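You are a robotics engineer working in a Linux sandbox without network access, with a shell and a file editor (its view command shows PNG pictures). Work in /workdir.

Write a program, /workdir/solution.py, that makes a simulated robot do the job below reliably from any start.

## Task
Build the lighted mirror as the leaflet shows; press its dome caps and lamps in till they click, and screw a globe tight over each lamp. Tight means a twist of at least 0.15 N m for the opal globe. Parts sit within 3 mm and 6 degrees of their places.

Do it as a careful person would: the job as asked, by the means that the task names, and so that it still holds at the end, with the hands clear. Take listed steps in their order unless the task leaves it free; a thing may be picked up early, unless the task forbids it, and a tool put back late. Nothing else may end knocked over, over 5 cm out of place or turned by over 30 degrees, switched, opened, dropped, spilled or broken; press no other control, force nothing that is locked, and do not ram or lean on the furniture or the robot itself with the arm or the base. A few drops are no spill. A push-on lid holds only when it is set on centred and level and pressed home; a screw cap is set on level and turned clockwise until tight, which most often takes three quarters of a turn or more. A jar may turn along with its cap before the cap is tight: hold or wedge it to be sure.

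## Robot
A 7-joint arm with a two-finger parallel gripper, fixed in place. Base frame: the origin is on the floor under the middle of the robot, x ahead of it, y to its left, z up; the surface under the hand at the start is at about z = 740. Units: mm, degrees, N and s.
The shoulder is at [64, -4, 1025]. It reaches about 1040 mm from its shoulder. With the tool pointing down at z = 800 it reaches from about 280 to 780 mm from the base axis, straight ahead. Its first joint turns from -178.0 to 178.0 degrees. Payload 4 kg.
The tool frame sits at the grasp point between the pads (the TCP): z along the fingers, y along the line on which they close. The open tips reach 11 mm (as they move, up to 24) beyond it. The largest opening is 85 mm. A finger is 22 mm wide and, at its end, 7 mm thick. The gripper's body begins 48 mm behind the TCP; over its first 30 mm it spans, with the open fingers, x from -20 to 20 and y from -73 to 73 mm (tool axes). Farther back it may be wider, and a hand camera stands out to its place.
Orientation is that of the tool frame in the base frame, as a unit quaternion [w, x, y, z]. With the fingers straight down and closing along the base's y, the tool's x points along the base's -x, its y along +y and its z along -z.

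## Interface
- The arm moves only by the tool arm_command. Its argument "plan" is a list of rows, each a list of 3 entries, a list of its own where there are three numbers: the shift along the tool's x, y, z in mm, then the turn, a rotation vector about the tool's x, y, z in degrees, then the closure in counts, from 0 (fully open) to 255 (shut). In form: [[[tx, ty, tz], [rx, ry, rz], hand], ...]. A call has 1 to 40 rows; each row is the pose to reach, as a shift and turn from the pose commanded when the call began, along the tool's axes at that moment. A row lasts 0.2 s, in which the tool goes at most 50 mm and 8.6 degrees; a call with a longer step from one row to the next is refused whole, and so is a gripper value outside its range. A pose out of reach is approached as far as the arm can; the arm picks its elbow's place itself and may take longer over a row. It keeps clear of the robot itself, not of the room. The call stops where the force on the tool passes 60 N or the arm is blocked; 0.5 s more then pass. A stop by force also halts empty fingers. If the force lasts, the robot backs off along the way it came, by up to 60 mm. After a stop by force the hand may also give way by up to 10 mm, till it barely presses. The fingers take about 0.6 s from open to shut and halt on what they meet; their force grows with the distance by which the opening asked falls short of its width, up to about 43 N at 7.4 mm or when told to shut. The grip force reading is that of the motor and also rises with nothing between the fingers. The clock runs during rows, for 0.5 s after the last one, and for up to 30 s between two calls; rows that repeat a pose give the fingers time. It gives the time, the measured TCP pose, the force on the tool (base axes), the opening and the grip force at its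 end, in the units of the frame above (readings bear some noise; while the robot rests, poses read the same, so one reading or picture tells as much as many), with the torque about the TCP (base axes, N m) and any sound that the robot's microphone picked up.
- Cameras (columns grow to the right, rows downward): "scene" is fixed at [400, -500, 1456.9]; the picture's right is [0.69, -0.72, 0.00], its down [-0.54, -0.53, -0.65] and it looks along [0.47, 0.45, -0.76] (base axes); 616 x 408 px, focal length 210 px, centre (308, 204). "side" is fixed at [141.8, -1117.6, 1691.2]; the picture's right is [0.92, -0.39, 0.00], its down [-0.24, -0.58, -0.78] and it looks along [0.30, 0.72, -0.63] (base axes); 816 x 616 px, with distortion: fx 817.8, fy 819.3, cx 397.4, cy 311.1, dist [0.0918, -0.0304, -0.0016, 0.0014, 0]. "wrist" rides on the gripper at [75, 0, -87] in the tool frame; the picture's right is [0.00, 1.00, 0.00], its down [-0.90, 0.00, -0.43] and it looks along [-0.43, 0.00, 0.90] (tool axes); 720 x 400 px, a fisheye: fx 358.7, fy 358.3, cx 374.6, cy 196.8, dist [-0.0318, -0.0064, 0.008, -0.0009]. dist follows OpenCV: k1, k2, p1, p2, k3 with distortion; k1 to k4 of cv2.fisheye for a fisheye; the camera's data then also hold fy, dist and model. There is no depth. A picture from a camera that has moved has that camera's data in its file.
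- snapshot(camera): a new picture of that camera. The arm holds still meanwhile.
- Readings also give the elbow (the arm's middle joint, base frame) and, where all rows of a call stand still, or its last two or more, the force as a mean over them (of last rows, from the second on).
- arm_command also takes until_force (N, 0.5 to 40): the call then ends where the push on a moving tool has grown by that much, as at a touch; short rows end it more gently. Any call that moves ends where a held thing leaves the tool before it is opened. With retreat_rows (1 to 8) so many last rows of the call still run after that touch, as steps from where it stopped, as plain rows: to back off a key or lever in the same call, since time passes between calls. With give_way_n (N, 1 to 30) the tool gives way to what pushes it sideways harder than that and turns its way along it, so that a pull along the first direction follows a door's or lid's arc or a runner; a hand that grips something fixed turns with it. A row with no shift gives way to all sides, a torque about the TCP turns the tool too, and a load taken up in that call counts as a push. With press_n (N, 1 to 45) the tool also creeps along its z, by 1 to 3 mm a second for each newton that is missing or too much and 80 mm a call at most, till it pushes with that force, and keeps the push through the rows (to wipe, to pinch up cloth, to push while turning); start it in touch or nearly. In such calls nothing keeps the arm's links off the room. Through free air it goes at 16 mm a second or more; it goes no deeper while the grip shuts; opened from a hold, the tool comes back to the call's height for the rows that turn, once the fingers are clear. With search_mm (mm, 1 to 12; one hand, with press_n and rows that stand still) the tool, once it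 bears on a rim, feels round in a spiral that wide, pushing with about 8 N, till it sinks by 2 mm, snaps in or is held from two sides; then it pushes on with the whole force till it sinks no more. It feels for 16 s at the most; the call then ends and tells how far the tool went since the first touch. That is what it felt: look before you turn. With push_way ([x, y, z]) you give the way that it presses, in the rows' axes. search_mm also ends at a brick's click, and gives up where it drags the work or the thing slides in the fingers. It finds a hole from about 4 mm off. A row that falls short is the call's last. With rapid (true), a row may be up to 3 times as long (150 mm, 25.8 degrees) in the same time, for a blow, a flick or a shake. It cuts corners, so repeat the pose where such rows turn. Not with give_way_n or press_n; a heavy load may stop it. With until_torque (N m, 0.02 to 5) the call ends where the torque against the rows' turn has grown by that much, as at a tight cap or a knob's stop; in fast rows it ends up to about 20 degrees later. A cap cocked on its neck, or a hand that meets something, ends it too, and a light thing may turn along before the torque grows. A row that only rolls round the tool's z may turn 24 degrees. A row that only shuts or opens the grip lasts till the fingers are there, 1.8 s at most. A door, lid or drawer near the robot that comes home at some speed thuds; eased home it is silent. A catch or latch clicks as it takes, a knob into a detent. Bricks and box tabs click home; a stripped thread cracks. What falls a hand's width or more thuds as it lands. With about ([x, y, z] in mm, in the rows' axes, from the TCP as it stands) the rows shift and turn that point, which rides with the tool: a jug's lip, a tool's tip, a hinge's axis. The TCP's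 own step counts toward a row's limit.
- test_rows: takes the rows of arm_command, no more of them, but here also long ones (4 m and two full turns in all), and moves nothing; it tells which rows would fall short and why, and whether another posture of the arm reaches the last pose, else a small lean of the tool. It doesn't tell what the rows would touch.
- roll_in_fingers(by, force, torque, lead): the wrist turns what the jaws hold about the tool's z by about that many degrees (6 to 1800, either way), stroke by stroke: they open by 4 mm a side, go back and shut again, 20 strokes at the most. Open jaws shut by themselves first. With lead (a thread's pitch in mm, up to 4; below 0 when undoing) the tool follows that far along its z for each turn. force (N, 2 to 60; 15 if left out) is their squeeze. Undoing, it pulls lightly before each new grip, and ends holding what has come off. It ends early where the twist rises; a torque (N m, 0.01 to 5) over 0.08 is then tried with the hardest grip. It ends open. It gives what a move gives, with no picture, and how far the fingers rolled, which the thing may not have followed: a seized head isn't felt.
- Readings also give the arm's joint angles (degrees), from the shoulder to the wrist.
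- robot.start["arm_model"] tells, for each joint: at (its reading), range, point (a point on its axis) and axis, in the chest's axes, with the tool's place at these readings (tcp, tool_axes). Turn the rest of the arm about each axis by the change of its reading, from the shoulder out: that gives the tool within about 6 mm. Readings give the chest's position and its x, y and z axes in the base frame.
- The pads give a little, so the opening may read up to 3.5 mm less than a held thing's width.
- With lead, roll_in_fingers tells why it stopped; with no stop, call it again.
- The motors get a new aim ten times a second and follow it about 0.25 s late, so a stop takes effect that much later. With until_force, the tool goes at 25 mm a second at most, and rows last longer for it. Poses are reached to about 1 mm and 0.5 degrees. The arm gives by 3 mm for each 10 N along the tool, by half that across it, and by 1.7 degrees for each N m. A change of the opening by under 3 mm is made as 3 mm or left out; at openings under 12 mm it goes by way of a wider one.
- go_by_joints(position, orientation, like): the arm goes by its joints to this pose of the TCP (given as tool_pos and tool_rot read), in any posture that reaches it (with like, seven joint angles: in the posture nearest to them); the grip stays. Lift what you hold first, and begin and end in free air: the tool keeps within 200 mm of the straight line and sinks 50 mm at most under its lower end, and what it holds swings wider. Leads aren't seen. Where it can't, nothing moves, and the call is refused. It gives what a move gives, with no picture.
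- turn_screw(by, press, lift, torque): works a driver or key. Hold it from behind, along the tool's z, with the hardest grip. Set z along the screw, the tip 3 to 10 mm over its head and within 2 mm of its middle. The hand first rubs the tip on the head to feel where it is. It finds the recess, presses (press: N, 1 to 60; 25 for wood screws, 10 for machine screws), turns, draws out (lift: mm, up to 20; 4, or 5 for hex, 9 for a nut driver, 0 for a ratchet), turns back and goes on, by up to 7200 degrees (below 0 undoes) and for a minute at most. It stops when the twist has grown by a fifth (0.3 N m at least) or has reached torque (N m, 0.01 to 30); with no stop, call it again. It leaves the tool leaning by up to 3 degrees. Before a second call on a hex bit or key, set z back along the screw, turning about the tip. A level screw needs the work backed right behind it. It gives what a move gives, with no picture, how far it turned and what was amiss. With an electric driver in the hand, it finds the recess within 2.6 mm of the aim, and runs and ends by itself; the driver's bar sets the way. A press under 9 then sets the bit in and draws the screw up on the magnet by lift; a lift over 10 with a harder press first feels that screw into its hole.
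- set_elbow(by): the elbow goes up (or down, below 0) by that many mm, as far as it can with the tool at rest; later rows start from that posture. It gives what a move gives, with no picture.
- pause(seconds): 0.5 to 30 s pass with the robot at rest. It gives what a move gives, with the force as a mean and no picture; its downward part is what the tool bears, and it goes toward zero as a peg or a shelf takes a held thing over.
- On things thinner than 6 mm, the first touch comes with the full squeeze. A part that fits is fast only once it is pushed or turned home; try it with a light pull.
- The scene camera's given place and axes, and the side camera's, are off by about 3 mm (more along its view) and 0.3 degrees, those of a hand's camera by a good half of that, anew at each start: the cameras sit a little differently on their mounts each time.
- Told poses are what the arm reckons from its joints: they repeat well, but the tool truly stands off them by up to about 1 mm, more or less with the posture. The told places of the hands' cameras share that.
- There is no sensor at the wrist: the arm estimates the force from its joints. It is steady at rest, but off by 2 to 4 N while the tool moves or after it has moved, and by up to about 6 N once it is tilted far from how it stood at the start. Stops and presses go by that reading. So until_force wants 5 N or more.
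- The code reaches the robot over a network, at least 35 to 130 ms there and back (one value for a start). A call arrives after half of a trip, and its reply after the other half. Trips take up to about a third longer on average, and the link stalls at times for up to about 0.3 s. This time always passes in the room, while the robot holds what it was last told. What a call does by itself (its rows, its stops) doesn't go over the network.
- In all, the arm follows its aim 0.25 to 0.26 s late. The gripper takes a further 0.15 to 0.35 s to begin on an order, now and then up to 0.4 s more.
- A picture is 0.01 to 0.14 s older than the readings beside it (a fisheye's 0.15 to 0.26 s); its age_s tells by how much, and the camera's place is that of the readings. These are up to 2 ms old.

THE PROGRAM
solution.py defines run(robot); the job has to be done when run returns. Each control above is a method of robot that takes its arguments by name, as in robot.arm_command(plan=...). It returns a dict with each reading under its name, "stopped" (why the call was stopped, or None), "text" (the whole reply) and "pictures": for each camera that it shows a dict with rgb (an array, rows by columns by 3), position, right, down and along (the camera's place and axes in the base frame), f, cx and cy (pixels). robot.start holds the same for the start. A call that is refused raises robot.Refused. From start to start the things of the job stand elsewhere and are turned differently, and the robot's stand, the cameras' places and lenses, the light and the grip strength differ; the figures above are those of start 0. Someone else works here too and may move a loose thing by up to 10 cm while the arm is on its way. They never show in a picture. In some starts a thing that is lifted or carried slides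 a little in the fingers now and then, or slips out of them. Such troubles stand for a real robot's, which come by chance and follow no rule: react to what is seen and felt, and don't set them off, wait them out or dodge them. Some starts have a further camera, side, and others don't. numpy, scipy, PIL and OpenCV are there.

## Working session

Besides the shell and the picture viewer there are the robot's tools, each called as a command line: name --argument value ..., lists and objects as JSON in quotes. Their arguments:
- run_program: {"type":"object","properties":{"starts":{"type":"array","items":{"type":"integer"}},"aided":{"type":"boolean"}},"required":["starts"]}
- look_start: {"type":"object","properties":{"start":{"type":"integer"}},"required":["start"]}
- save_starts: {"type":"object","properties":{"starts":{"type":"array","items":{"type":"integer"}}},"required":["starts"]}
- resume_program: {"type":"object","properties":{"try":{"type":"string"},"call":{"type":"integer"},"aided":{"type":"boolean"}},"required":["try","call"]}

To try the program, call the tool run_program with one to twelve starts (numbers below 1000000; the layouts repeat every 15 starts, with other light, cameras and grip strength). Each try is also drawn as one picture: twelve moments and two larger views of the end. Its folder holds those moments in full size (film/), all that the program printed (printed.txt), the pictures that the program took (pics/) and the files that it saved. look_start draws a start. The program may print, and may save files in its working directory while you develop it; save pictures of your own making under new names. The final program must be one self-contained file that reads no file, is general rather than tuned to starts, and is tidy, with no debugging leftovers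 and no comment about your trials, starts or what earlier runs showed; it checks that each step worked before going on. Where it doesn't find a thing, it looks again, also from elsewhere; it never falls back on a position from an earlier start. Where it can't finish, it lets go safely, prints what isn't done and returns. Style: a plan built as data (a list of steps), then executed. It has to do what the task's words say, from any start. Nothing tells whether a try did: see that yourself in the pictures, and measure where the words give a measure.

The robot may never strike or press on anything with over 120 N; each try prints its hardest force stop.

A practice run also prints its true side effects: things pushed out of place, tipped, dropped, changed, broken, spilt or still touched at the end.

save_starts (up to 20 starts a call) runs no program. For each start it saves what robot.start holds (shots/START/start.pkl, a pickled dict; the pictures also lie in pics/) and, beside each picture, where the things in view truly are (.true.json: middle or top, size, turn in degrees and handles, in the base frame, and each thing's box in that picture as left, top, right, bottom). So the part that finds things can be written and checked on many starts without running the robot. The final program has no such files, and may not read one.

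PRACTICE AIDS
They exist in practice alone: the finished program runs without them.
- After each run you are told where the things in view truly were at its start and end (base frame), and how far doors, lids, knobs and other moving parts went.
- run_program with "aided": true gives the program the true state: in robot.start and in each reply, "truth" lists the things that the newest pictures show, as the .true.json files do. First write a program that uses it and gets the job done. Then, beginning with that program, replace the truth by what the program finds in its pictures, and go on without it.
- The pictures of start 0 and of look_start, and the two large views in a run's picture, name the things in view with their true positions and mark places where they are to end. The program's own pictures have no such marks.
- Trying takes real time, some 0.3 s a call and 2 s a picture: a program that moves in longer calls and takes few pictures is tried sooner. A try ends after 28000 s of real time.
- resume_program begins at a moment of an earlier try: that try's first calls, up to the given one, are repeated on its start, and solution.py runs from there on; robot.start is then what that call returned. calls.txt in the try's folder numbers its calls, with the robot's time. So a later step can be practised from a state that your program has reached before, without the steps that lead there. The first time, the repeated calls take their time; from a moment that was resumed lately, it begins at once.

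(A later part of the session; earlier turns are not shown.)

```bash
cd /workdir && cat src/00_head.py src/05_sizes.py src/50_arm.py src/55_planner.py
```

```text
"""Builds the lighted mirror: pane, dome caps, capsule lamps, opal globes.

Lengths are in mm, angles in degrees, and a pose is a 4 x 4 matrix in the base frame.
"""
import copy
import itertools
import math
from dataclasses import dataclass
from functools import cached_property, lru_cache

import cv2
import numpy as np
from scipy import ndimage
from scipy.optimize import least_squares
from scipy.spatial.transform import Rotation


class Trouble(Exception):
    """A step did not work."""
# ---------------------------------------------------------------- sizes

UPPER_ARM, FOREARM, WRIST_TO_TCP = 420.8, 314.3, 309.5
FULL_SPAN = 735.0                       # from the shoulder to the wrist of the stretched arm
PAD_HALF, PAD_LENGTH = 11.0, 37.5
LENS_RADIUS, PALM_ROW = 1.0, 0.47       # where the fisheye's picture ends, in focal lengths from its centre
PITCHES = np.arange(-45, 61, 7.5)       # at which the hand can work close to the table

# The frame's axes: x away from the switch, z up from the table.
TABLE_GUESS = 740.0
FRAME_HALF, FRAME_TOP, PANEL_HALF = (120, 150), 22.0, (90.1, 70.1)
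PINS = [(80, 60), (80, -60), (-80, 60), (-80, -60)]
SOCKETS = [(82, -114), (82, 114), (0, -114), (0, 114), (-82, -114), (-82, 114)]
PIN_TOP = SOCKET_TOP = 34.0
SEAT_HEIGHT = 26.0                      # of the foot of a cap, lamp or globe that is home
PANE_HALF, PANE_THICK = (95, 75), 4.0
BOSS_AT, BOSS_RADIUS, BOSS_TOP = -41.0, 24.8, 22.0
BOARD_HALF, BOARD_TOP = (114, 114), 8.0
RIB_AT, RIB_HALF, RIB_TOP = 54.0, (5, 66), 16.0     # the pane lies on two ribs of its board
RACK_HALF, RACK_TOP, RACK_TO_TRAY = (9.2, 102.3), 20.0, 81.0
PEGS = [(x, y) for x in (4, 78) for y in (-74, 0, 74)]
LEAFLET_HALF, LEAFLET_FOOT, LEAFLET_LENGTH, LEAFLET_LEAN = 210.0, 192.0, 303.0, 28.0
THREAD_PITCH, THREAD_ANGLE = 2.0, 1090.0

# Tints: how much more red and blue than the wood a thing holds.
WHITE, PINK, GOLD, YELLOW = (-0.09, 0.22), (0.07, 0.29), (0.15, -0.4), (0.10, -0.47)
CLOTH_RED = -0.27                       # only the blue cloth holds less red than this
# ---------------------------------------------------------------- the arm

def closure_for(width):
    return int(round(np.clip((85.0 - width) * 3.0, 0, 255)))


class Arm:
    """Moves the tool to poses in the base frame. Rows count from the commanded pose, so that is tracked."""

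    def __init__(self, robot):
        self.robot = robot
        self.state = robot.start
        self.aim = self.pose
        self.aim_samples = 1
        self.clicks = 0
        self.closure = closure_for(self.width)
        self.camera = Camera(robot.start["pictures"]["wrist"], self.pose)
        self.shoulder = np.add(robot.start["chest position"], robot.start["arm_model"]["point"][0]) * [1, 1, 0]
        self.shoulder[2] = robot.start["chest position"][2]

    @property
    def pose(self):
        w, x, y, z = self.state["tool_rot"]
        pose = shift(*self.state["tool_pos"])
        pose[:3, :3] = Rotation.from_quat([x, y, z, w]).as_matrix()
        return pose

    @property
    def width(self):
        return self.state["width"]

    @property
    def stopped(self):
        return self.state["stopped"] or ""

    @property
    def joints(self):
        return self.state["joint angles"]

    def look(self):
        picture = self.robot.snapshot(camera="wrist")["pictures"]["wrist"]
        return View(self.camera, picture["rgb"], self.pose, self.width)

    def aimed(self, point, distance, heading, pitch):
        """The pose at which the camera looks straight at a point."""
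        turn = hand_turn(heading, pitch)
        return shift(*(point - apply(turn @ self.camera.mount, (0, 0, distance)))) @ turn

    # -- reach

    def wrist_of(self, pose):
        return pose[..., :3, 3] - WRIST_TO_TCP * pose[..., :3, 2] - self.shoulder

    def strain(self, poses):
        """How near poses come to the arm's limits: 0 is easy, over 1 is out of reach."""
        wrist = self.wrist_of(poses)
        span = np.linalg.norm(wrist, axis=-1, keepdims=True)
        along = wrist / span
        across = UP - along * along[..., 2:]
        across /= np.linalg.norm(across, axis=-1, keepdims=True)
        foot = np.clip((UPPER_ARM ** 2 - FOREARM ** 2 + span ** 2) / (2 * span), -UPPER_ARM, UPPER_ARM)
        forearm = wrist - along * foot - across * np.sqrt(UPPER_ARM ** 2 - foot ** 2)
        forearm /= np.linalg.norm(forearm, axis=-1, keepdims=True)
        x, y, z = (poses[..., :3, i] for i in range(3))
        bend = np.degrees(np.arccos(np.clip((forearm * z).sum(-1), -1, 1)))
        sideways = np.cross(across, along)
        hinge = np.cross(forearm, z) + 0.3 * sideways
        roll = np.degrees(np.arctan2((hinge * x).sum(-1), -(hinge * y).sum(-1)))
        twist = np.degrees(np.arccos(np.clip((hinge * sideways).sum(-1) / np.linalg.norm(hinge, axis=-1), -1, 1)))
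        heading = np.degrees(np.arctan2(x[..., 1] + y[..., 0], x[..., 0] - y[..., 1])
                             - np.arctan2(wrist[..., 1], wrist[..., 0]))
        span = span[..., 0]
        return np.maximum.reduce([(span - 620) / (FULL_SPAN - 620), (400 - span) / 90, (bend - 80) / 25,
                                  (30 - bend) / 40, (np.abs(roll) - 105) / 45, (np.abs(wrap(heading)) - 120) / 45,
                                  (twist - 70) / 40, np.zeros_like(span)])

    @property
    def awkward(self):
        """Whether the arm has drifted far from its plain posture."""
        return self.state["elbow"][2] < self.shoulder[2] + 60 or (self.joints[5] < -20 and abs(self.joints[4]) > 90)

    def reaches(self, *goals):
        """Whether the arm can go straight through these poses in its present posture."""
        poses = [self.aim]
        for goal in goals:
            poses += self.path(poses[-1], goal, 90.0, 16.0)
        picks = np.unique(np.linspace(1, len(poses) - 1, 40).round().astype(int))
        plan, turn = [], np.zeros(3)
        for step in (inverse(self.aim) @ poses[i] for i in picks):
            short = turn_of(step)
            turn = min(short, short * (1 - 360 / max(norm(short), 1)), key=lambda option: norm(option - turn))
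            plan.append([step[:3, 3].tolist(), turn.tolist(), self.closure])
        return "would fall short" not in self.robot.test_rows(plan=plan)["text"]

    def eased(self, pose, span=FULL_SPAN):
        """The pose, leant about the TCP as little as brings the wrist within span of the shoulder."""
        for _ in range(3):
            wrist = self.wrist_of(pose)
            axis = np.cross(pose[:3, 2], wrist) / norm(wrist)
            if norm(wrist) > span and norm(axis) > 0.3:
                lean = math.degrees((norm(wrist) - span) / WRIST_TO_TCP) / norm(axis) ** 2
                pose = turned_at(pose, rot(axis * lean), pose[:3, 3])
        return pose

    def path(self, start, goal, step=45.0, turn=8.0):
        """Poses from start to goal; the hand turns the way round that its last joint allows."""
        (lean0, heading0), (lean1, heading1) = lean_and_heading(start), lean_and_heading(goal)
        side0, side1 = bearing(self.wrist_of(start)), bearing(self.wrist_of(goal))
        roll0 = wrap(heading0 - side0)
        if abs(roll0) > 150 and abs(self.joints[6]) > 100:
            roll0 = self.joints[6] + wrap(roll0 - self.joints[6])
        spin = wrap(heading1 - heading0)
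        if abs(spin) > 10:
            spin = wrap(heading1 - side1) + side1 - roll0 - side0
        way = goal[:3, 3] - start[:3, 3]
        count = max(1, math.ceil(norm(way) / step), math.ceil(math.hypot(norm(lean1 - lean0), spin) / turn))
        while True:
            poses = [self.eased(shift(*(start[:3, 3] + way * t)) @ rot(lean0 + (lean1 - lean0) * t)
                                @ hand_turn(heading0 + spin * t)) for t in np.arange(count + 1) / count]
            if max(norm(turn_of(a.T @ b)) for a, b in zip(poses, poses[1:])) <= turn + 0.01:
                return poses[1:]
            count += 1

    # -- moves

    def rows(self, rows, **options):
        """One call of arm_command; rows are (shift, turn) pairs."""
        plan = [[[float(v) for v in way], [float(v) for v in turn], self.closure] for way, turn in rows]
        self.state = self.robot.arm_command(plan=plan, **options)
        self.clicks += any(line.startswith("heard") and ("snap" in line or "click" in line)
                           for line in self.state["text"].splitlines())
        way, turn = rows[-1]
        if "on the row's line" in self.state["text"] and norm(way) > 1 and norm(turn) < 2:
            share = np.dot(way, (inverse(self.aim) @ self.pose)[:3, 3]) / np.dot(way, way)
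            self.aim, self.aim_samples = self.aim @ nudge(share * np.concatenate(rows[-1])), min(self.aim_samples, 2)
        elif self.stopped or "press_n" in options:
            self.aim, self.aim_samples = self.pose, 0
        else:
            self.aim = self.aim @ nudge(np.concatenate(rows[-1]))

    def _learn_aim(self):
        """In free air the tool stands at the commanded pose but for friction, which averages out."""
        miss = inverse(self.aim) @ self.pose
        if norm(miss[:3, 3]) > 2.5 or norm(turn_of(miss)) > 1.5:
            self.aim_samples = 0
        self.aim_samples += 1
        self.aim = self.aim @ nudge(np.concatenate([miss[:3, 3], turn_of(miss)]) * max(1 / self.aim_samples, 0.2))

    def follow(self, poses, rest=2, **options):
        """Goes through poses in as few calls as will do; returns False where a call was stopped."""
        poses = list(poses) + [poses[-1]] * rest
        while poses:
            rows, base = [], inverse(self.aim)
            for pose in poses[:40]:
                local = base @ pose
                way, turn = local[:3, 3], turn_of(local)
                last_way, last_turn = rows[-1] if rows else (np.zeros(3), np.zeros(3))
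                if rows and (norm(turn - last_turn) > 8.5 or norm(way - last_way) > 49.5):
                    break
                rows.append((way, turn))
            self.rows(rows, **options)
            if self.stopped:
                return False
            poses = poses[len(rows):]
        return True

    def move(self, *goals, step=40.0):
        """Straight moves through free air, easing round the corners."""
        for corners in (goals, goals[-1:]):
            poses = [self.aim]
            for corner in corners:
                poses += self.path(poses[-1], corner, step, 7.5)
                poses.append(poses[-1])
            if not self.follow(poses[1:], rest=1):
                raise Trouble(f"the arm {self.stopped}")
            miss = inverse(self.aim) @ self.pose
            self._learn_aim()
            if norm(miss[:3, 3]) < 8 and norm(turn_of(miss)) < 4:
                return
        raise Trouble("the arm fell short of a pose")

    def rise(self, by, step=15.0):
        self.move(raised(self.aim, by), step=step)

    def lower(self, goal, beyond, force=7.0, gently=7.0):
        """Sinks to goal, or up to so far beyond, until it touches. Gives the height over goal at which it ended."""
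        near = raised(goal, min(gently, self.aim[2, 3] - goal[2, 3]))
        poses = self.path(self.aim, near, 5.0) + self.path(near, raised(goal, -beyond), 1.3)
        if not self.follow(poses, rest=1, until_force=force) and "as was asked" not in self.stopped:
            raise Trouble(f"the arm {self.stopped}")
        return self.pose[2, 3] - goal[2, 3]

    def press(self, force):
        """Pushes straight down, from a touch, until the push has grown by force."""
        self.lower(self.aim, 0.8 * force + 6, force)

    def search(self, force, width):
        """Feels for a hole under what the hand holds."""
        self.stay(10, press_n=force, search_mm=width, push_way=(-self.aim[2, :3]).tolist())

    def roll(self, angle):
        """Turns the hand about its own axis."""
        turns = np.linspace(0, angle, math.ceil(abs(angle) / 20) + 1)[1:]
        self.rows([(np.zeros(3), turn * UP) for turn in [*turns, angle]])
        if self.stopped:
            raise Trouble(f"the arm {self.stopped}")

    def lift_elbow(self):
        """Takes the elbow back up where it has drifted to a side."""
        if abs(self.joints[2]) > 30:
            self.state = self.robot.set_elbow(by=300)

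    def unscrew(self, angle):
        """Turns what the fingers stand round anticlockwise until it comes off its thread."""
        self.state = self.robot.roll_in_fingers(by=-angle, lead=-THREAD_PITCH, force=30)
        self.aim, self.aim_samples = self.pose, 0

    def go_by_joints(self, goal):
        """Goes to a pose in the plain posture, elbow up."""
        side = bearing(self.wrist_of(goal))
        x, y, z, w = Rotation.from_matrix(goal[:3, :3]).as_quat()
        like = [side, 20.0, 0.0, 90.0, 0.0, 60.0, wrap(lean_and_heading(goal)[1] - side)]
        self.state = self.robot.go_by_joints(position=goal[:3, 3].tolist(), orientation=[w, x, y, z], like=like)
        self.aim, self.aim_samples = (self.pose, 0) if self.stopped else (goal, 2)

    def stay(self, rows=1, **options):
        self.rows([(np.zeros(3), np.zeros(3))] * rows, **options)

    def open(self, width):
        self.closure = closure_for(width)
        self.stay()

    def grip(self, width):
        """Grips a thing of this width with full force, and yet stops short of anything much thinner."""
        self.open(width - 11 if width > 20 else 0)
# ---------------------------------------------------------------- choosing grasps, places and ways

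STAGING_COST = 3.0      # of putting a part down to take it anew
RAKE_LENGTH = 25.0
CORE = box((-3, 0, 3), (-3, 0, 3), (-3, 0, 3))


@dataclass
class Hold:
    """A thing in the hand: its pose in the tool's axes, its points there, and its width between the pads."""
    kind: Kind
    pose: np.ndarray
    width: float

    @property
    def points(self):
        return apply(self.pose, PANE_POINTS if self.kind is None else self.kind.points[::3])

    @property
    def square(self):
        """Whether the pads bear on its sides, so that pitching the hand tilts it."""
        return abs(self.pose[1, 2]) < 0.15

    @property
    def pitch(self):
        """The hand's pitch at which it stands upright."""
        return math.degrees(math.atan2(self.pose[0, 2], -self.pose[2, 2]))

    @property
    def ready(self):
        return self.square and self.kind.pitches[0] <= self.pitch <= self.kind.pitches[1]

    def best_rest(self, pitch_now):
        """The number of the handiest rest in which it can be put down, and the hand's pitch for that."""
        if self.square:
            for number, tilt in enumerate(self.kind.rests):
                pitch = min(wrap(self.pitch + tilt), wrap(self.pitch - tilt), key=lambda p: abs(p - 8))
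                if PITCHES[0] - 3 <= pitch <= PITCHES[-1] + 3:
                    return number, pitch
        return len(self.kind.rests) - 1, pitch_now

    def drop(self, pitch):
        """How far it hangs over the table when the finger tips touch."""
        turn, tips = hand_turn(0, pitch), box((-PAD_HALF, PAD_HALF), (0,), (tip_of(self.width),))
        return max(0.0, apply(turn, self.points)[:, 2].min() - apply(turn, tips)[:, 2].min())


@dataclass
class Choice:
    """A pose for the tool, with what goes with it."""
    cost: float
    tool: np.ndarray = None
    opening: float = None
    hold: Hold = None
    place: tuple = None


NO_CHOICE = Choice(math.inf)


class Planner:
    def __init__(self, arm, table):
        self.arm, self.table = arm, table
        self.random = np.random.default_rng(0)
        self.whim = 0.0     # grows after a failure, so that the next choice is another

    def effort(self, poses):
        """The cost of poses for the arm."""
        strain = self.arm.strain(poses)
        return np.where(strain > 1.02, np.inf, 1.5 * strain ** 3) + self.whim * self.random.random(np.shape(strain))

    def viewpoints(self, centre, relief):
        """Two poses from which the camera sees a point closely, from different sides."""
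        side = bearing(centre - self.arm.shoulder)
        options = list(itertools.product((190, 260), (0, -40, 40, -80, 80), (0, 15, 30, 45, 60), (0, -45, 45, -90, 90)))
        poses = np.array([self.arm.aimed(centre, distance, side + turn, pitch) @ shift(-25, across, 0)
                          for distance, turn, pitch, across in options])
        eyes = (poses @ self.arm.camera.mount)[:, :3, 3]
        costs = self.effort(poses) + [abs(angle_between(eye - centre, UP) - 30) / 25 + distance / 90 + abs(turn) / 200
                                      + 5 * (not relief.shows(eye, centre))
                                      for eye, (distance, turn, _, _) in zip(eyes, options)]
        costs[relief.hand_lack(poses, 85, 12) > -15] = np.inf
        first = costs.argmin()
        costs += [abs(angle_between(eye - centre, eyes[first] - centre) - 55) / 20
                  + norm(turn_of(pose.T @ poses[first])) / 100 for eye, pose in zip(eyes, poses)]
        if np.isinf(costs.min()):
            raise Trouble("no way to look at a part")
        return poses[first], poses[costs.argmin()]

    # -- grasps

    def grasp(self, part, relief, to_use=True, limit=math.inf):
        """The best way to take a part: to put it in, or else to put it down so that it then can be."""
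        kind, options = part.kind, []
        if part.tilt < 10 or part.tilt > 170:
            turns = range(0, 360, 15)
        elif kind is GLOBE:
            turns = range(0, 360, 30)
        else:
            turns = [0, 180] + [side + skew for side in (90, -90) for skew in (0, -10, 10, -20, 20)]
        for turn_by, pitch in itertools.product(turns, PITCHES):
            heading = bearing(part.pose[:3, 2]) + turn_by
            turn = hand_turn(heading, pitch)
            hold = Hold(kind, turn.T @ part.pose, np.ptp(part.points @ turn[:3, 1]))
            cost = self.effort(shift(*part.centre + 8 * UP - 15 * turn[:3, 2]) @ turn)
            if not hold.square:
                cost += 1.5 + abs(wrap(turn_by - 90, 180)) / 10 * (kind is not GLOBE)
            if hold.ready and to_use:
                cost += abs(hold.pitch + 30 * (kind is LAMP)) / (150 if kind is LAMP else 30)
            else:
                cost += STAGING_COST * (1 + hold.best_rest(pitch)[0]) + abs(pitch) / 200
            options.append((float(cost), heading, pitch, hold))
        best = Choice(limit)
        for cost, heading, pitch, hold in sorted(options, key=lambda option: option[0]):
            if cost >= best.cost:
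                break
            choice = self.fit_fingers(part, heading, pitch, hold, relief, hold.ready and to_use)
            choice.cost += cost
            if choice.cost < best.cost and hold.ready and to_use:
                choice.cost += min(self.seating(choice.hold, relief).cost, STAGING_COST + 1)
            best = min(best, choice, key=lambda c: c.cost)
        return best

    def fit_fingers(self, part, heading, pitch, hold, relief, ready):
        """Tries the fingers at some places along a part, each as low as the things round it allow."""
        kind, turn, width = part.kind, hand_turn(heading, pitch), hold.width
        ahead, side, tip = rot_z(heading)[:3, 0], turn[:3, 1], tip_of(width)
        sin, cos = math.sin(math.radians(pitch)), math.cos(math.radians(pitch))
        contacts = apply(part.pose, kind.contacts) if hold.square or kind is GLOBE else part.centre + CORE
        middle, spread = contacts.mean(0), part.points @ side
        middle = middle + side * ((spread.min() + spread.max()) / 2 - middle @ side)
        offsets = np.arange(-12, 12.1, 3 if kind is GLOBE else 1.5)
        poses = np.array([shift(*(middle + ahead * (11 * sin + offset) - 13 * cos * UP - tip * turn[:3, 2])) @ turn
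                          for offset in offsets])

        def grip_at(lifts):
            local = (contacts - (poses[:, :3, 3] + lifts[:, None] * UP)[:, None]) @ turn[:3, :3]
            depth = np.minimum(PAD_HALF - np.abs(local[..., 0]), tip - local[..., 2])
            return np.clip(depth, 0, 1).mean(1), np.clip(depth / 4, 0, 1).mean(1)

        axis, corners = part.pose[:3, 2], apply(turn, box((-PAD_HALF, PAD_HALF), (0,), (tip,)))
        bare = (corners @ axis).min() + (poses[:, :3, 3] - part.pose[:3, 3]) @ axis
        lowest = np.maximum(relief.lack(poses, hand_points(round(width))[0], 0) + 0.8, 0)
        if ready and part.tilt < 10:
            lowest = np.maximum(lowest, kind.bare + 0.1 - bare)
        least = 0.9 if kind is GLOBE else 0.4 if hold.square else 0.6
        best = Choice(math.inf)
        for gap, penalty in ((18, 0.0), (10, 0.2), (5, 0.6)):
            if penalty >= best.cost or grip_at(lowest)[0].max() < least:
                break
            lifts, safe_lifts = (np.maximum(relief.hand_lack(poses, width + gap, margin) + 1.3, lowest)
                                 for margin in (2, 6))
            share, firm = grip_at(lifts)
            costs = np.where(share < least, np.inf, penalty + 1.5 * (1 - firm) + 2 * (share - grip_at(safe_lifts)[0]))
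            costs[ready & (bare + lifts * axis[2] < kind.bare)] = np.inf
            for i in np.argsort(costs):
                if costs[i] >= best.cost:
                    break
                tool = raised(poses[i], lifts[i])
                held = Hold(kind, inverse(tool) @ part.pose, width)
                cost = costs[i] + (0 if ready else (held.drop(held.best_rest(pitch)[1]) / 4) ** 2)
                if cost < best.cost:
                    best = Choice(cost, tool, width + gap, held)
        return best

    def seating(self, hold, relief):
        """The best free pin or socket for a held part, and the way round to put it in."""
        kind = hold.kind
        places = [at for at in (PINS if kind is CAP else SOCKETS) if (kind, at) not in self.table.seated]
        if kind is GLOBE:
            places = [at for at in places if (LAMP, at) in self.table.seated]
        if not places:
            return NO_CHOICE
        options = list(itertools.product(places, 90 + np.arange(kind.spins) * 360 / kind.spins))
        to_tool = inverse(hold.pose)
        poses = np.array([self.table.frame @ flat_pose(*at, SEAT_HEIGHT, spin) @ to_tool for at, spin in options])
        costs = self.effort(poses) + [0.25 * places.index(at) for at, _ in options]
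        if kind is GLOBE:       # the wrist is to start wound back, so that its first stroke is long
            costs += [abs(wrap(bearing(pose[:3, 0]) - bearing(self.arm.wrist_of(pose)) - 110)) / 15 for pose in poses]
            costs -= min(costs.min(), 2)
        best = NO_CHOICE
        for i in np.argsort(costs):
            if costs[i] >= best.cost:
                break
            tight, wide = (relief.hand_lack(poses[i:i + 1], hold.width + 9, margin)[0] for margin in (0, 4))
            cost = costs[i] + 0.8 * (wide > 0.5)
            if tight < (0.5 if kind is CAP else -1.5) and cost < best.cost:
                best = Choice(cost, poses[i], place=options[i])
        return best

    def resting_place(self, hold, to_use, away_from):
        """Where to put a held part down, so that it can be taken again in a better way."""
        table, chart, kind = self.table, self.table.chart, hold.kind
        relief = table.relief()
        spots = chart.ground[10::20, 10::20].reshape(-1, 3)
        spots = spots[chart.at(table.inland, spots)]
        lowest = chart.at(cv2.erode(relief.heights, disc(22)), spots)
        flat = (relief.at(spots, 44) < lowest + 1) & (lowest < chart.level + 1)
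        spots = np.column_stack([spots[:, :2], lowest])[flat]
        costs = (np.abs(np.linalg.norm((spots - self.arm.shoulder)[:, :2], axis=1) - 480) / 150
                 + np.linalg.norm(spots - away_from, axis=1) / 1500
                 + np.linalg.norm(spots - table.frame[:3, 3], axis=1) / 300 + (relief.at(spots, 90) - spots[:, 2]) / 60
                 + 3 * (np.linalg.norm(spots - away_from, axis=1) < 100) * (not to_use)
                 + self.whim * self.random.random(len(spots)))
        pitch = hold.best_rest(math.degrees(math.asin(self.arm.aim[2, 0])))[1]
        best = NO_CHOICE
        for count, i in enumerate(np.argsort(costs)[:60]):
            if count >= 4 and best.cost < costs[i] + 12:
                break
            for heading in range(0, 360, 30):
                turn = hand_turn(heading, pitch)
                points = apply(turn, hold.points)
                tool = shift(*(spots[i] - [*points[:, :2].mean(0), points[:, 2].min()])) @ turn
                lying, tool = Part(kind, tool @ hold.pose), raised(tool, hold.drop(pitch))
                cost = costs[i] + self.effort(tool)
                if cost < best.cost and relief.hand_lack(tool[None], hold.width + 14, 8)[0] < 1.5:
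                    cost += self.grasp(lying, relief, limit=min(best.cost - cost, 12)).cost if to_use else 0
                    best = min(best, Choice(cost, tool, hold=Hold(kind, inverse(tool) @ lying.pose, hold.width)),
                               key=lambda c: c.cost)
        if best is NO_CHOICE:
            raise Trouble("no free place on the table")
        return best

    def raking(self, part):
        """Where the shut finger tips can bear on a part's top, and where they drag it so that it can be gripped."""
        relief, top = self.table.relief(part), part.points[:, 2].max()
        turns = [hand_turn(heading, pitch) for heading in range(0, 360, 30) for pitch in (0, 15, 30)]
        tips = box((-PAD_HALF + 3, PAD_HALF - 3), (0,), (tip_of(0),))
        touches = [apply(turn, tips[:1] if turn[2, 0] else tips).mean(0) for turn in turns]
        poses = np.array([shift(*part.centre[:2], top) @ shift(*-touch) @ turn for touch, turn in zip(touches, turns)])
        costs = self.effort(poses) + poses[:, 2, 0] + np.where(relief.hand_lack(poses, 0, 1) > 0.5, np.inf, 0)
        best = NO_CHOICE
        for angle in range(0, 360, 30):
            way = apply(rot_z(angle), (RAKE_LENGTH, 0, 0))
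            moved = Part(part.kind, shift(*way) @ part.pose)
            fall = moved.points[:, 2].min() - relief.at(moved.points).max()
            if fall < -2 or not self.table.chart.at(self.table.inland, moved.centre):
                continue
            total = costs + np.where(relief.hand_lack(shift(*way) @ poses, 0, 3) > 0.5, np.inf, 0)
            moved.pose = raised(moved.pose, -fall)
            cost = total.min() + (relief.at(moved.points, 14).mean() - moved.points[:, 2].min()) / 3
            if cost < best.cost:
                cost += self.grasp(moved, relief, to_use=False, limit=10).cost
                best = min(best, Choice(cost, poses[total.argmin()], place=way), key=lambda c: c.cost)
        if best is NO_CHOICE:
            raise Trouble(f"no room for the fingers round the {part.kind.name}")
        return best

    # -- ways

    def route(self, goal, hold):
        """Corners of a way to goal: up, across at a height that clears everything, and down."""
        arm, relief, start = self.arm, self.table.relief(), self.arm.aim
        middle = (start[:3, 3] + goal[:3, 3]) / 2
        hub = apply(self.table.frame, (-90, apply(inverse(self.table.frame), middle)[1], 130))
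        vias = [[shift(*point) @ hand_turn(bearing(point - arm.shoulder) + turn, pitch)]
                for point in (middle, hub) for turn, pitch in ((0, 10), (-70, 0), (70, 0))]
        width, found = max(arm.width, 85 - arm.closure / 3), []
        for via in [[]] + vias:
            stops = [start] + via + [goal]
            poses = np.array([start] + [p for a, b in zip(stops, stops[1:]) for p in arm.path(a, b, 14.0)])
            lack = relief.hand_lack(poses, width, 8)
            if hold is not None:
                lack = np.maximum(lack, relief.lack(poses, hold.points, 8))
            if lack.max() > -12:
                level = (poses[:, 2, 3] + lack).max() + 18
                poses[:, 2, 3] = np.maximum(poses[:, 2, 3], level)
                stops = [start] + [raised(stop, max(level - stop[2, 3], 0)) for stop in stops] + [goal]
            strain = arm.strain(np.array([arm.eased(pose, FULL_SPAN - 10) for pose in poses[::2]]))
            length = sum(norm(a[:3, 3] - b[:3, 3]) for a, b in zip(stops, stops[1:]))
            excess = max(strain.max() - max(strain[0], strain[-1], 0.95), 0)
            found.append((length + 60 * len(via) + 1500 * excess, stops))
            if not via and excess == 0 and length < norm(start[:3, 3] - goal[:3, 3]) + 160:
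                break
        stops = min(found, key=lambda option: option[0])[1]
        corners = [b for a, b in zip(stops, stops[1:-1]) if not np.allclose(a, b) and not np.allclose(b, goal)]
        return [arm.eased(corner, FULL_SPAN - 10) for corner in corners] + [goal]
```

```bash
cd /workdir && cat src/60_job.py
```

```text
# ---------------------------------------------------------------- the job

COUNTS = {CAP: len(PINS), LAMP: len(SOCKETS), GLOBE: len(SOCKETS)}
ATTEMPTS = 8
WRIST_SWING = 140.0     # how far the last joint turns either way in a stroke


class Builder:
    def __init__(self, robot):
        self.arm = Arm(robot)
        self.table = self.planner = self.hold = self.pane_source = None
        self.surveys = 0
        self.wound = 0.0    # how far the globe in the hand is screwed on

    def travel(self, goal, *then):
        """Goes to goal over everything, in a posture from which the poses in then can be reached too."""
        arm = self.arm
        arm.lift_elbow()
        corners = self.planner.route(goal, self.hold)
        if arm.awkward or not arm.reaches(*corners, *then):
            self.straighten()
            corners = self.planner.route(goal, self.hold)
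            if not arm.reaches(*corners, *then):
                raise Trouble("a pose is out of reach")
        arm.move(*corners)

    def straighten(self):
        """Takes the arm back to its plain posture, high over the near edge of the table."""
        arm = self.arm
        side = bearing(arm.aim[:3, 3] - arm.shoulder)
        point = arm.shoulder * [1, 1, 0] + apply(rot_z(side), (440, 0, self.table.chart.level + 260))
        lifted = raised(arm.aim, max(self.table.chart.level + 150 - arm.aim[2, 3], 0))
        arm.follow(arm.path(arm.aim, arm.eased(lifted, FULL_SPAN - 20)))
        drawn_in = arm.eased(shift(*point - lifted[:3, 3]) @ lifted, FULL_SPAN - 20)
        if arm.reaches(drawn_in):
            arm.follow(arm.path(arm.aim, drawn_in))
        arm.lift_elbow()
        arm.go_by_joints(shift(*point) @ hand_turn(side, 10))

    # -- looking

    def find_frame(self):
        """Looks round the robot until the frame is in sight."""
        arm, views = self.arm, []
        first = bearing(arm.pose[:3, 3] - arm.shoulder)
        arm.closure = 0
        for side in sorted(range(-90, 91, 30), key=lambda side: abs(side - first / 3)):
            point = arm.shoulder * [1, 1, 0] + apply(rot_z(side), (480, 0, TABLE_GUESS))
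            arm.go_by_joints(arm.aimed(point, 440, side, 25))
            arm.stay()
            views.append(arm.look())
            arm.camera.wood = wood_colour(views[-1:])
            frame = spot_frame([View(arm.camera, v.rgb, v.tool, v.width) for v in views], arm.shoulder)
            if frame is not None:
                self.table = Table(frame)
                self.planner = Planner(arm, self.table)
                return
        raise Trouble("the frame is nowhere to be seen")

    def survey(self):
        """Takes pictures of the whole table, each time from other places, and reads them."""
        arm, table, views = self.arm, self.table, []
        dx, dy = ((0, 0), (40, 60), (70, -60), (20, 110))[self.surveys % 4]
        arm.closure = 0
        for row, (x, pitch) in enumerate(((-300, 5), (-100, 20), (140, 40))):
            for y in (400, 130, -130, -400)[::(-1) ** row]:
                point = apply(table.chart.origin, (x + dx, y + dy, 0))
                poses = [arm.aimed(point, 400, bearing(point - arm.shoulder), p) for p in range(pitch, 70, 5)]
                pose = next((p for p in poses if arm.strain(p) < 0.7), poses[-1])
                if self.surveys:
                    self.travel(pose)
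                else:
                    arm.move(pose)
                if abs(arm.joints[2]) > 35 and not views:
                    arm.go_by_joints(pose)
                views.append(arm.look())
        if not self.surveys:
            calibrate(views)
            arm.camera.wood = wood_colour(views)
        self.surveys += 1
        table.read(views, {kind: count - sum(k is kind for k, _ in table.seated) for kind, count in COUNTS.items()})

    def inspect(self, part):
        """Measures a loose part from close by."""
        views = []
        self.arm.closure = 0
        for pose in self.planner.viewpoints(part.centre, self.table.relief(part)):
            self.travel(pose)
            views.append(self.arm.look())
        seen = self.table.measure_again(part, views)
        if seen.likeness < 0.5:
            raise Trouble(f"the {part.kind.name} is not where it was")
        part.pose, part.likeness = self.table.grounded(seen), seen.likeness

    def look_at_hold(self):
        """Corrects the held part's pose by a picture."""
        view, hold = self.arm.look(), self.hold
        part = Part(hold.kind, view.tool @ hold.pose)
        if hold.kind.give:
            seen = refine(view, part, part.axes(view.tool[:3, 1]), hold.kind.give)
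            if seen.likeness > 0.5:
                hold.pose = inverse(view.tool) @ seen.pose

    def check_hold(self):
        if abs(self.arm.width - self.hold.width) > 5:
            raise Trouble("what the hand held has slipped out")

    # -- taking and putting down

    def choose(self, kind):
        """The part of this kind that is surest and easiest to take."""
        parts = [part for part in self.table.loose if part.kind is kind]
        if not parts:
            raise Trouble(f"no {kind.name} in sight")
        return min(parts, key=lambda part: self.planner.grasp(part, self.table.relief(part), limit=9).cost
                   + 20 * max(0.7 - part.likeness, 0))

    def take(self, part, to_use):
        """Grips a loose part and lifts it; returns False where the fingers have no room for that."""
        arm, kind = self.arm, part.kind
        self.inspect(part)
        grasp = self.planner.grasp(part, self.table.relief(part), to_use)
        if grasp.tool is None:
            return False
        arm.closure = closure_for(grasp.opening)
        self.travel(raised(grasp.tool, 50 if kind is GLOBE else 40), grasp.tool)
        view = self.table.uncluttered([arm.look()], part.centre)[0]
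        seen = refine(view, part, shift(*part.centre), (3, 3, 0, 0, 0, 0))
        if seen.likeness < 0.35 or norm(seen.centre - part.centre) > 6:
            raise Trouble(f"the {kind.name} is not where it was")
        tool = shift(*seen.centre - part.centre) @ grasp.tool
        arm.move(raised(tool, 30))
        if arm.lower(tool, 0) > 4.5:
            raise Trouble(f"the fingers met something beside the {kind.name}")
        if arm.stopped:
            arm.rise(1.3)
        self.hold = grasp.hold
        self.hold.pose[[0, 2], 3] = (inverse(arm.pose) @ seen.pose)[[0, 2], 3]
        self.grip()
        self.table.loose.remove(part)
        arm.rise(45)
        self.check_hold()
        self.look_at_hold()
        return True

    def make_room(self, part):
        """Takes a neighbour out of the way, or else drags the part itself into the open."""
        arm, table, planner = self.arm, self.table, self.planner
        if planner.grasp(part, table.relief(*table.loose)).tool is not None:
            for other in sorted(table.loose, key=lambda other: norm(other.centre - part.centre))[1:4]:
                if self.take(other, to_use=False):
                    self.put_down(to_use=False)
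                    return
        rake = planner.raking(part)
        arm.closure = closure_for(0)
        self.travel(raised(rake.tool, 30), rake.tool)
        arm.lower(rake.tool, 3, force=5)
        arm.follow(arm.path(arm.aim, shift(*rake.place - 0.5 * UP) @ arm.aim, 3.0), until_force=20)
        arm.rise(40)
        part.pose = shift(*0.7 * rake.place) @ part.pose

    def put_down(self, to_use):
        """Sets the held part on a free place of the table."""
        arm, kind = self.arm, self.hold.kind
        place = self.planner.resting_place(self.hold, to_use, arm.aim[:3, 3])
        self.travel(raised(place.tool, 30), place.tool)
        arm.lower(place.tool, 6)
        arm.rise(0.6)
        self.let_go(14)
        part = Part(kind, place.tool @ place.hold.pose)
        self.table.loose.append(part)
        arm.rise(50)
        return part

    def grip(self):
        self.arm.grip(self.hold.width)
        self.check_hold()

    def let_go(self, gap):
        width, self.hold, self.wound = self.hold.width, None, 0.0
        self.arm.open(width + gap)

    def fetch(self, kind):
        """Ends with a part of this kind in the hand, held so that it can be put in."""
        part = self.choose(kind)
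        for _ in range(7):
            if not self.take(part, to_use=True):
                self.make_room(part)
            elif self.hold.ready and self.planner.seating(self.hold, self.table.relief()).tool is not None:
                return
            else:
                part = self.put_down(to_use=True)
        raise Trouble(f"could not get a good hold of a {kind.name}")

    # -- putting in

    def present(self):
        """Brings the held part just over a free pin or socket. Gives that place and the tool's pose when it is home."""
        arm, table, hold = self.arm, self.table, self.hold
        for _ in range(3):
            seating = self.planner.seating(hold, table.relief()) if hold.ready else NO_CHOICE
            if seating.tool is None:
                break
            self.travel(raised(seating.tool, hold.kind.hover), seating.tool)
            self.check_hold()
            frame = self.follow_frame(arm.look())
            at, spin = seating.place
            seat = levelled(frame @ flat_pose(*at, SEAT_HEIGHT, spin))
            tool = seat @ inverse(hold.pose)
            change = inverse(seating.tool) @ tool
            if norm(change[:3, 3]) < 4 and norm(turn_of(change)) < 6:
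                arm.move(raised(tool, hold.kind.hover - 8), step=10)
                tool = shift(*(tool[:3, 3] - arm.pose[:3, 3]) * [0.5, 0.5, 0]) @ tool
                return (hold.kind, at), flat_pose(*at, SEAT_HEIGHT, spin), tool
        raise Trouble(f"the {hold.kind.name} does not sit right in the hand")

    def engage(self, tool, entry):
        """Lowers the held thing onto its pin or into its socket. Gives its height over its seat."""
        arm = self.arm
        height = arm.lower(tool, 2, gently=entry + 4)
        for width in (3, 5):
            if height < entry - 3:
                break
            arm.search(10, width)
            height = arm.pose[2, 3] - tool[2, 3]
            if norm(arm.pose[:2, 3] - tool[:2, 3]) > 6:
                raise Trouble("the hand has slid off the place")
        return height

    def press_in(self, kind):
        """A cap or lamp: onto its place, and pressed until it clicks."""
        arm = self.arm
        self.fetch(kind)
        place, seat, tool = self.present()
        clicks = arm.clicks
        if self.engage(tool, kind.entry) > kind.entry - 2 and arm.clicks == clicks:
            raise Trouble(f"the {kind.name} does not go in")
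        for force in (26, 38):
            if arm.clicks == clicks:
                arm.press(force)
        if arm.clicks == clicks:
            raise Trouble(f"the {kind.name} did not click")
        self.let_go(9)
        self.table.seated[place] = seat
        arm.rise(45)

    def screw_on(self, kind):
        """A globe: over a lamp, and turned clockwise until it is tight."""
        arm = self.arm
        self.fetch(kind)
        place, seat, tool = self.present()
        if arm.lower(raised(tool, kind.entry), 6) > 4:
            raise Trouble("the globe does not go over the lamp")
        self.check_hold()
        axis, stalls = (tool @ self.hold.pose)[:3, 3], 0
        while stalls < 3 or self.wound < THREAD_ANGLE - 60:
            if stalls > 5:
                raise Trouble("the globe jams")
            if self.wound > THREAD_ANGLE + 900:
                raise Trouble("the globe does not get tight")
            if arm.joints[6] < 40 - WRIST_SWING:
                self.wind_back(axis)
            angle = self.twist(axis, arm.joints[6] + WRIST_SWING)
            self.wound += max(angle, 0)
            stalls = (stalls * (angle < 25) + 1) * bool(arm.stopped)
        self.check_hold()
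        self.let_go(9)
        self.table.seated[place] = seat
        arm.rise(45)

    def wind_back(self, axis):
        """Takes a new grip on the globe, with the wrist turned back for another stroke."""
        arm = self.arm
        arm.open(self.hold.width + 9)
        centred = shift(*axis[:2] - arm.aim[:2, 3], 1) @ arm.aim
        self.hold.pose[:2, 3] = 0
        arm.follow(arm.path(arm.aim, centred, 3.0), rest=0)
        arm.roll(arm.joints[6] - WRIST_SWING)
        arm.lift_elbow()
        self.grip()

    def twist(self, axis, angle):
        """Turns the held globe clockwise along its thread, with a light push, until it resists. Gives the angle."""
        arm, start, before = self.arm, self.arm.aim, self.arm.joints[6]
        poses = [raised(turned_at(start, rot_z(-a), axis), -1 - THREAD_PITCH * a / 360)
                 for a in np.linspace(0, angle, math.ceil(angle / 8.2) + 1)[1:]]
        if not arm.follow(poses, rest=1, until_torque=0.3) and "torque" not in arm.stopped:
            raise Trouble(f"the arm {arm.stopped}")
        rolled = before - arm.joints[6]
        return rolled + wrap(bearing(start[:3, 0]) - bearing(arm.pose[:3, 0]) - rolled)

    def lay_pane(self, _):
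        """The pane: by its boss onto the frame's four pins, the boss toward the switch."""
        arm, table = self.arm, self.table
        seat = shift(0, 0, FRAME_TOP)
        grip = min((shift(BOSS_AT, 0, 28) @ hand_turn(heading) for heading in (90, -90)),
                   key=lambda grip: arm.strain(np.array([table.pane @ grip, table.frame @ seat @ grip])).max())
        arm.closure = 0
        self.travel(raised(table.frame @ seat @ grip, 65))
        self.follow_frame(arm.look())
        self.take_pane(grip)
        target = table.frame @ seat
        self.travel(raised(target @ inverse(self.hold.pose), 30))
        self.check_hold()
        view = arm.look()
        pane, fit = table.fit_pane([view], view.tool @ self.hold.pose)
        if fit < 0.3:
            raise Trouble("the pane has shifted in the hand")
        tool = target @ inverse(pane) @ view.tool
        arm.move(raised(tool, 20), step=8)
        self.engage(tool, PIN_TOP - FRAME_TOP)
        if not arm.stopped and arm.pose[2, 3] > tool[2, 3] + 1:
            arm.lower(tool, 2)
        if arm.pose[2, 3] > tool[2, 3] + 5:
            raise Trouble("the pane does not go onto the pins")
        self.let_go(16)
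        table.pane, table.pane_home = target, True
        arm.closure = 0
        arm.rise(70)
        view = arm.look()
        self.follow_frame(view)
        pane, fit = table.fit_pane([view], table.pane)
        off = inverse(table.pane) @ pane
        if fit < 0.3 or norm(off[:3, 3]) > 3 or norm(turn_of(off)) > 2:
            table.pane_home = False
            raise Trouble("the pane does not lie in its place")

    def take_pane(self, grip):
        arm, table = self.arm, self.table
        self.travel(raised(table.pane @ grip, 60), table.pane @ grip)
        pane, fit = table.fit_pane([arm.look()], table.pane)
        if fit < 0.4:
            raise Trouble("the pane is not where it was")
        self.pane_source = pane @ grip
        arm.closure = closure_for(2 * BOSS_RADIUS + 16)
        arm.move(raised(self.pane_source, 28))
        if arm.lower(self.pane_source, 0) > 4:
            raise Trouble("the fingers met something over the pane")
        self.hold = Hold(None, inverse(grip), 2 * BOSS_RADIUS)
        self.hold.pose[2, 3] = (inverse(arm.pose) @ pane)[2, 3]
        self.grip()
        table.pane = None
        arm.rise(30, step=8)

    def follow_frame(self, view):
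        """Corrects the frame's place by a close picture."""
        held = [] if self.hold is None else [apply(view.tool, self.hold.points)]
        frame, fit = self.table.fit_frame([view], held)
        if fit < 0.35:
            raise Trouble("the frame is not where it was")
        self.table.move_frame(frame)
        return frame

    # -- carrying out steps

    def recover(self):
        """Frees the hand after a failure."""
        arm = self.arm
        if self.wound:
            angle, self.wound = min(self.wound, THREAD_ANGLE) + 360, 0.0
            arm.unscrew(angle)
            arm.grip(self.hold.width)
        if self.hold is None or abs(arm.width - self.hold.width) > 5:
            self.hold = None
            arm.open(arm.width + 8)
            arm.rise(50)
        elif self.hold.kind is None:
            arm.rise(25)
            self.travel(raised(self.pane_source, 30))
            arm.lower(self.pane_source, 8)
            self.let_go(16)
            arm.rise(50)
        else:
            arm.rise(40)
            self.put_down(to_use=True)

    def carry_out(self, action, kind):
        """Does one step, looking at the whole table anew after each failure."""
        for attempt in range(ATTEMPTS):
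            try:
                if self.table is None:
                    self.find_frame()
                if attempt or not self.surveys:
                    self.survey()
                self.planner.whim = 0.8 * max(attempt - 1, 0)
                action(self, kind)
                return True
            except (Trouble, self.arm.robot.Refused) as trouble:
                print(f"Trouble: {trouble}.")
            for _ in range(3):
                try:
                    self.recover()
                    break
                except (Trouble, self.arm.robot.Refused) as trouble:
                    print(f"Trouble: {trouble}.")
        return False


PLAN = ([("lay the pane on the pins", Builder.lay_pane, None)]
        + [(f"press in dome cap {n + 1}", Builder.press_in, CAP) for n in range(COUNTS[CAP])]
        + [(f"press in lamp {n + 1}", Builder.press_in, LAMP) for n in range(COUNTS[LAMP])]
        + [(f"screw on globe {n + 1}", Builder.screw_on, GLOBE) for n in range(COUNTS[GLOBE])])


def run(robot):
    builder = Builder(robot)
    for number, (_, action, kind) in enumerate(PLAN):
        if not builder.carry_out(action, kind):
            print("Not done: " + "; ".join(name for name, _, _ in PLAN[number:]) + ".")
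            return
    builder.arm.rise(100)
    print("The mirror is built.")
```

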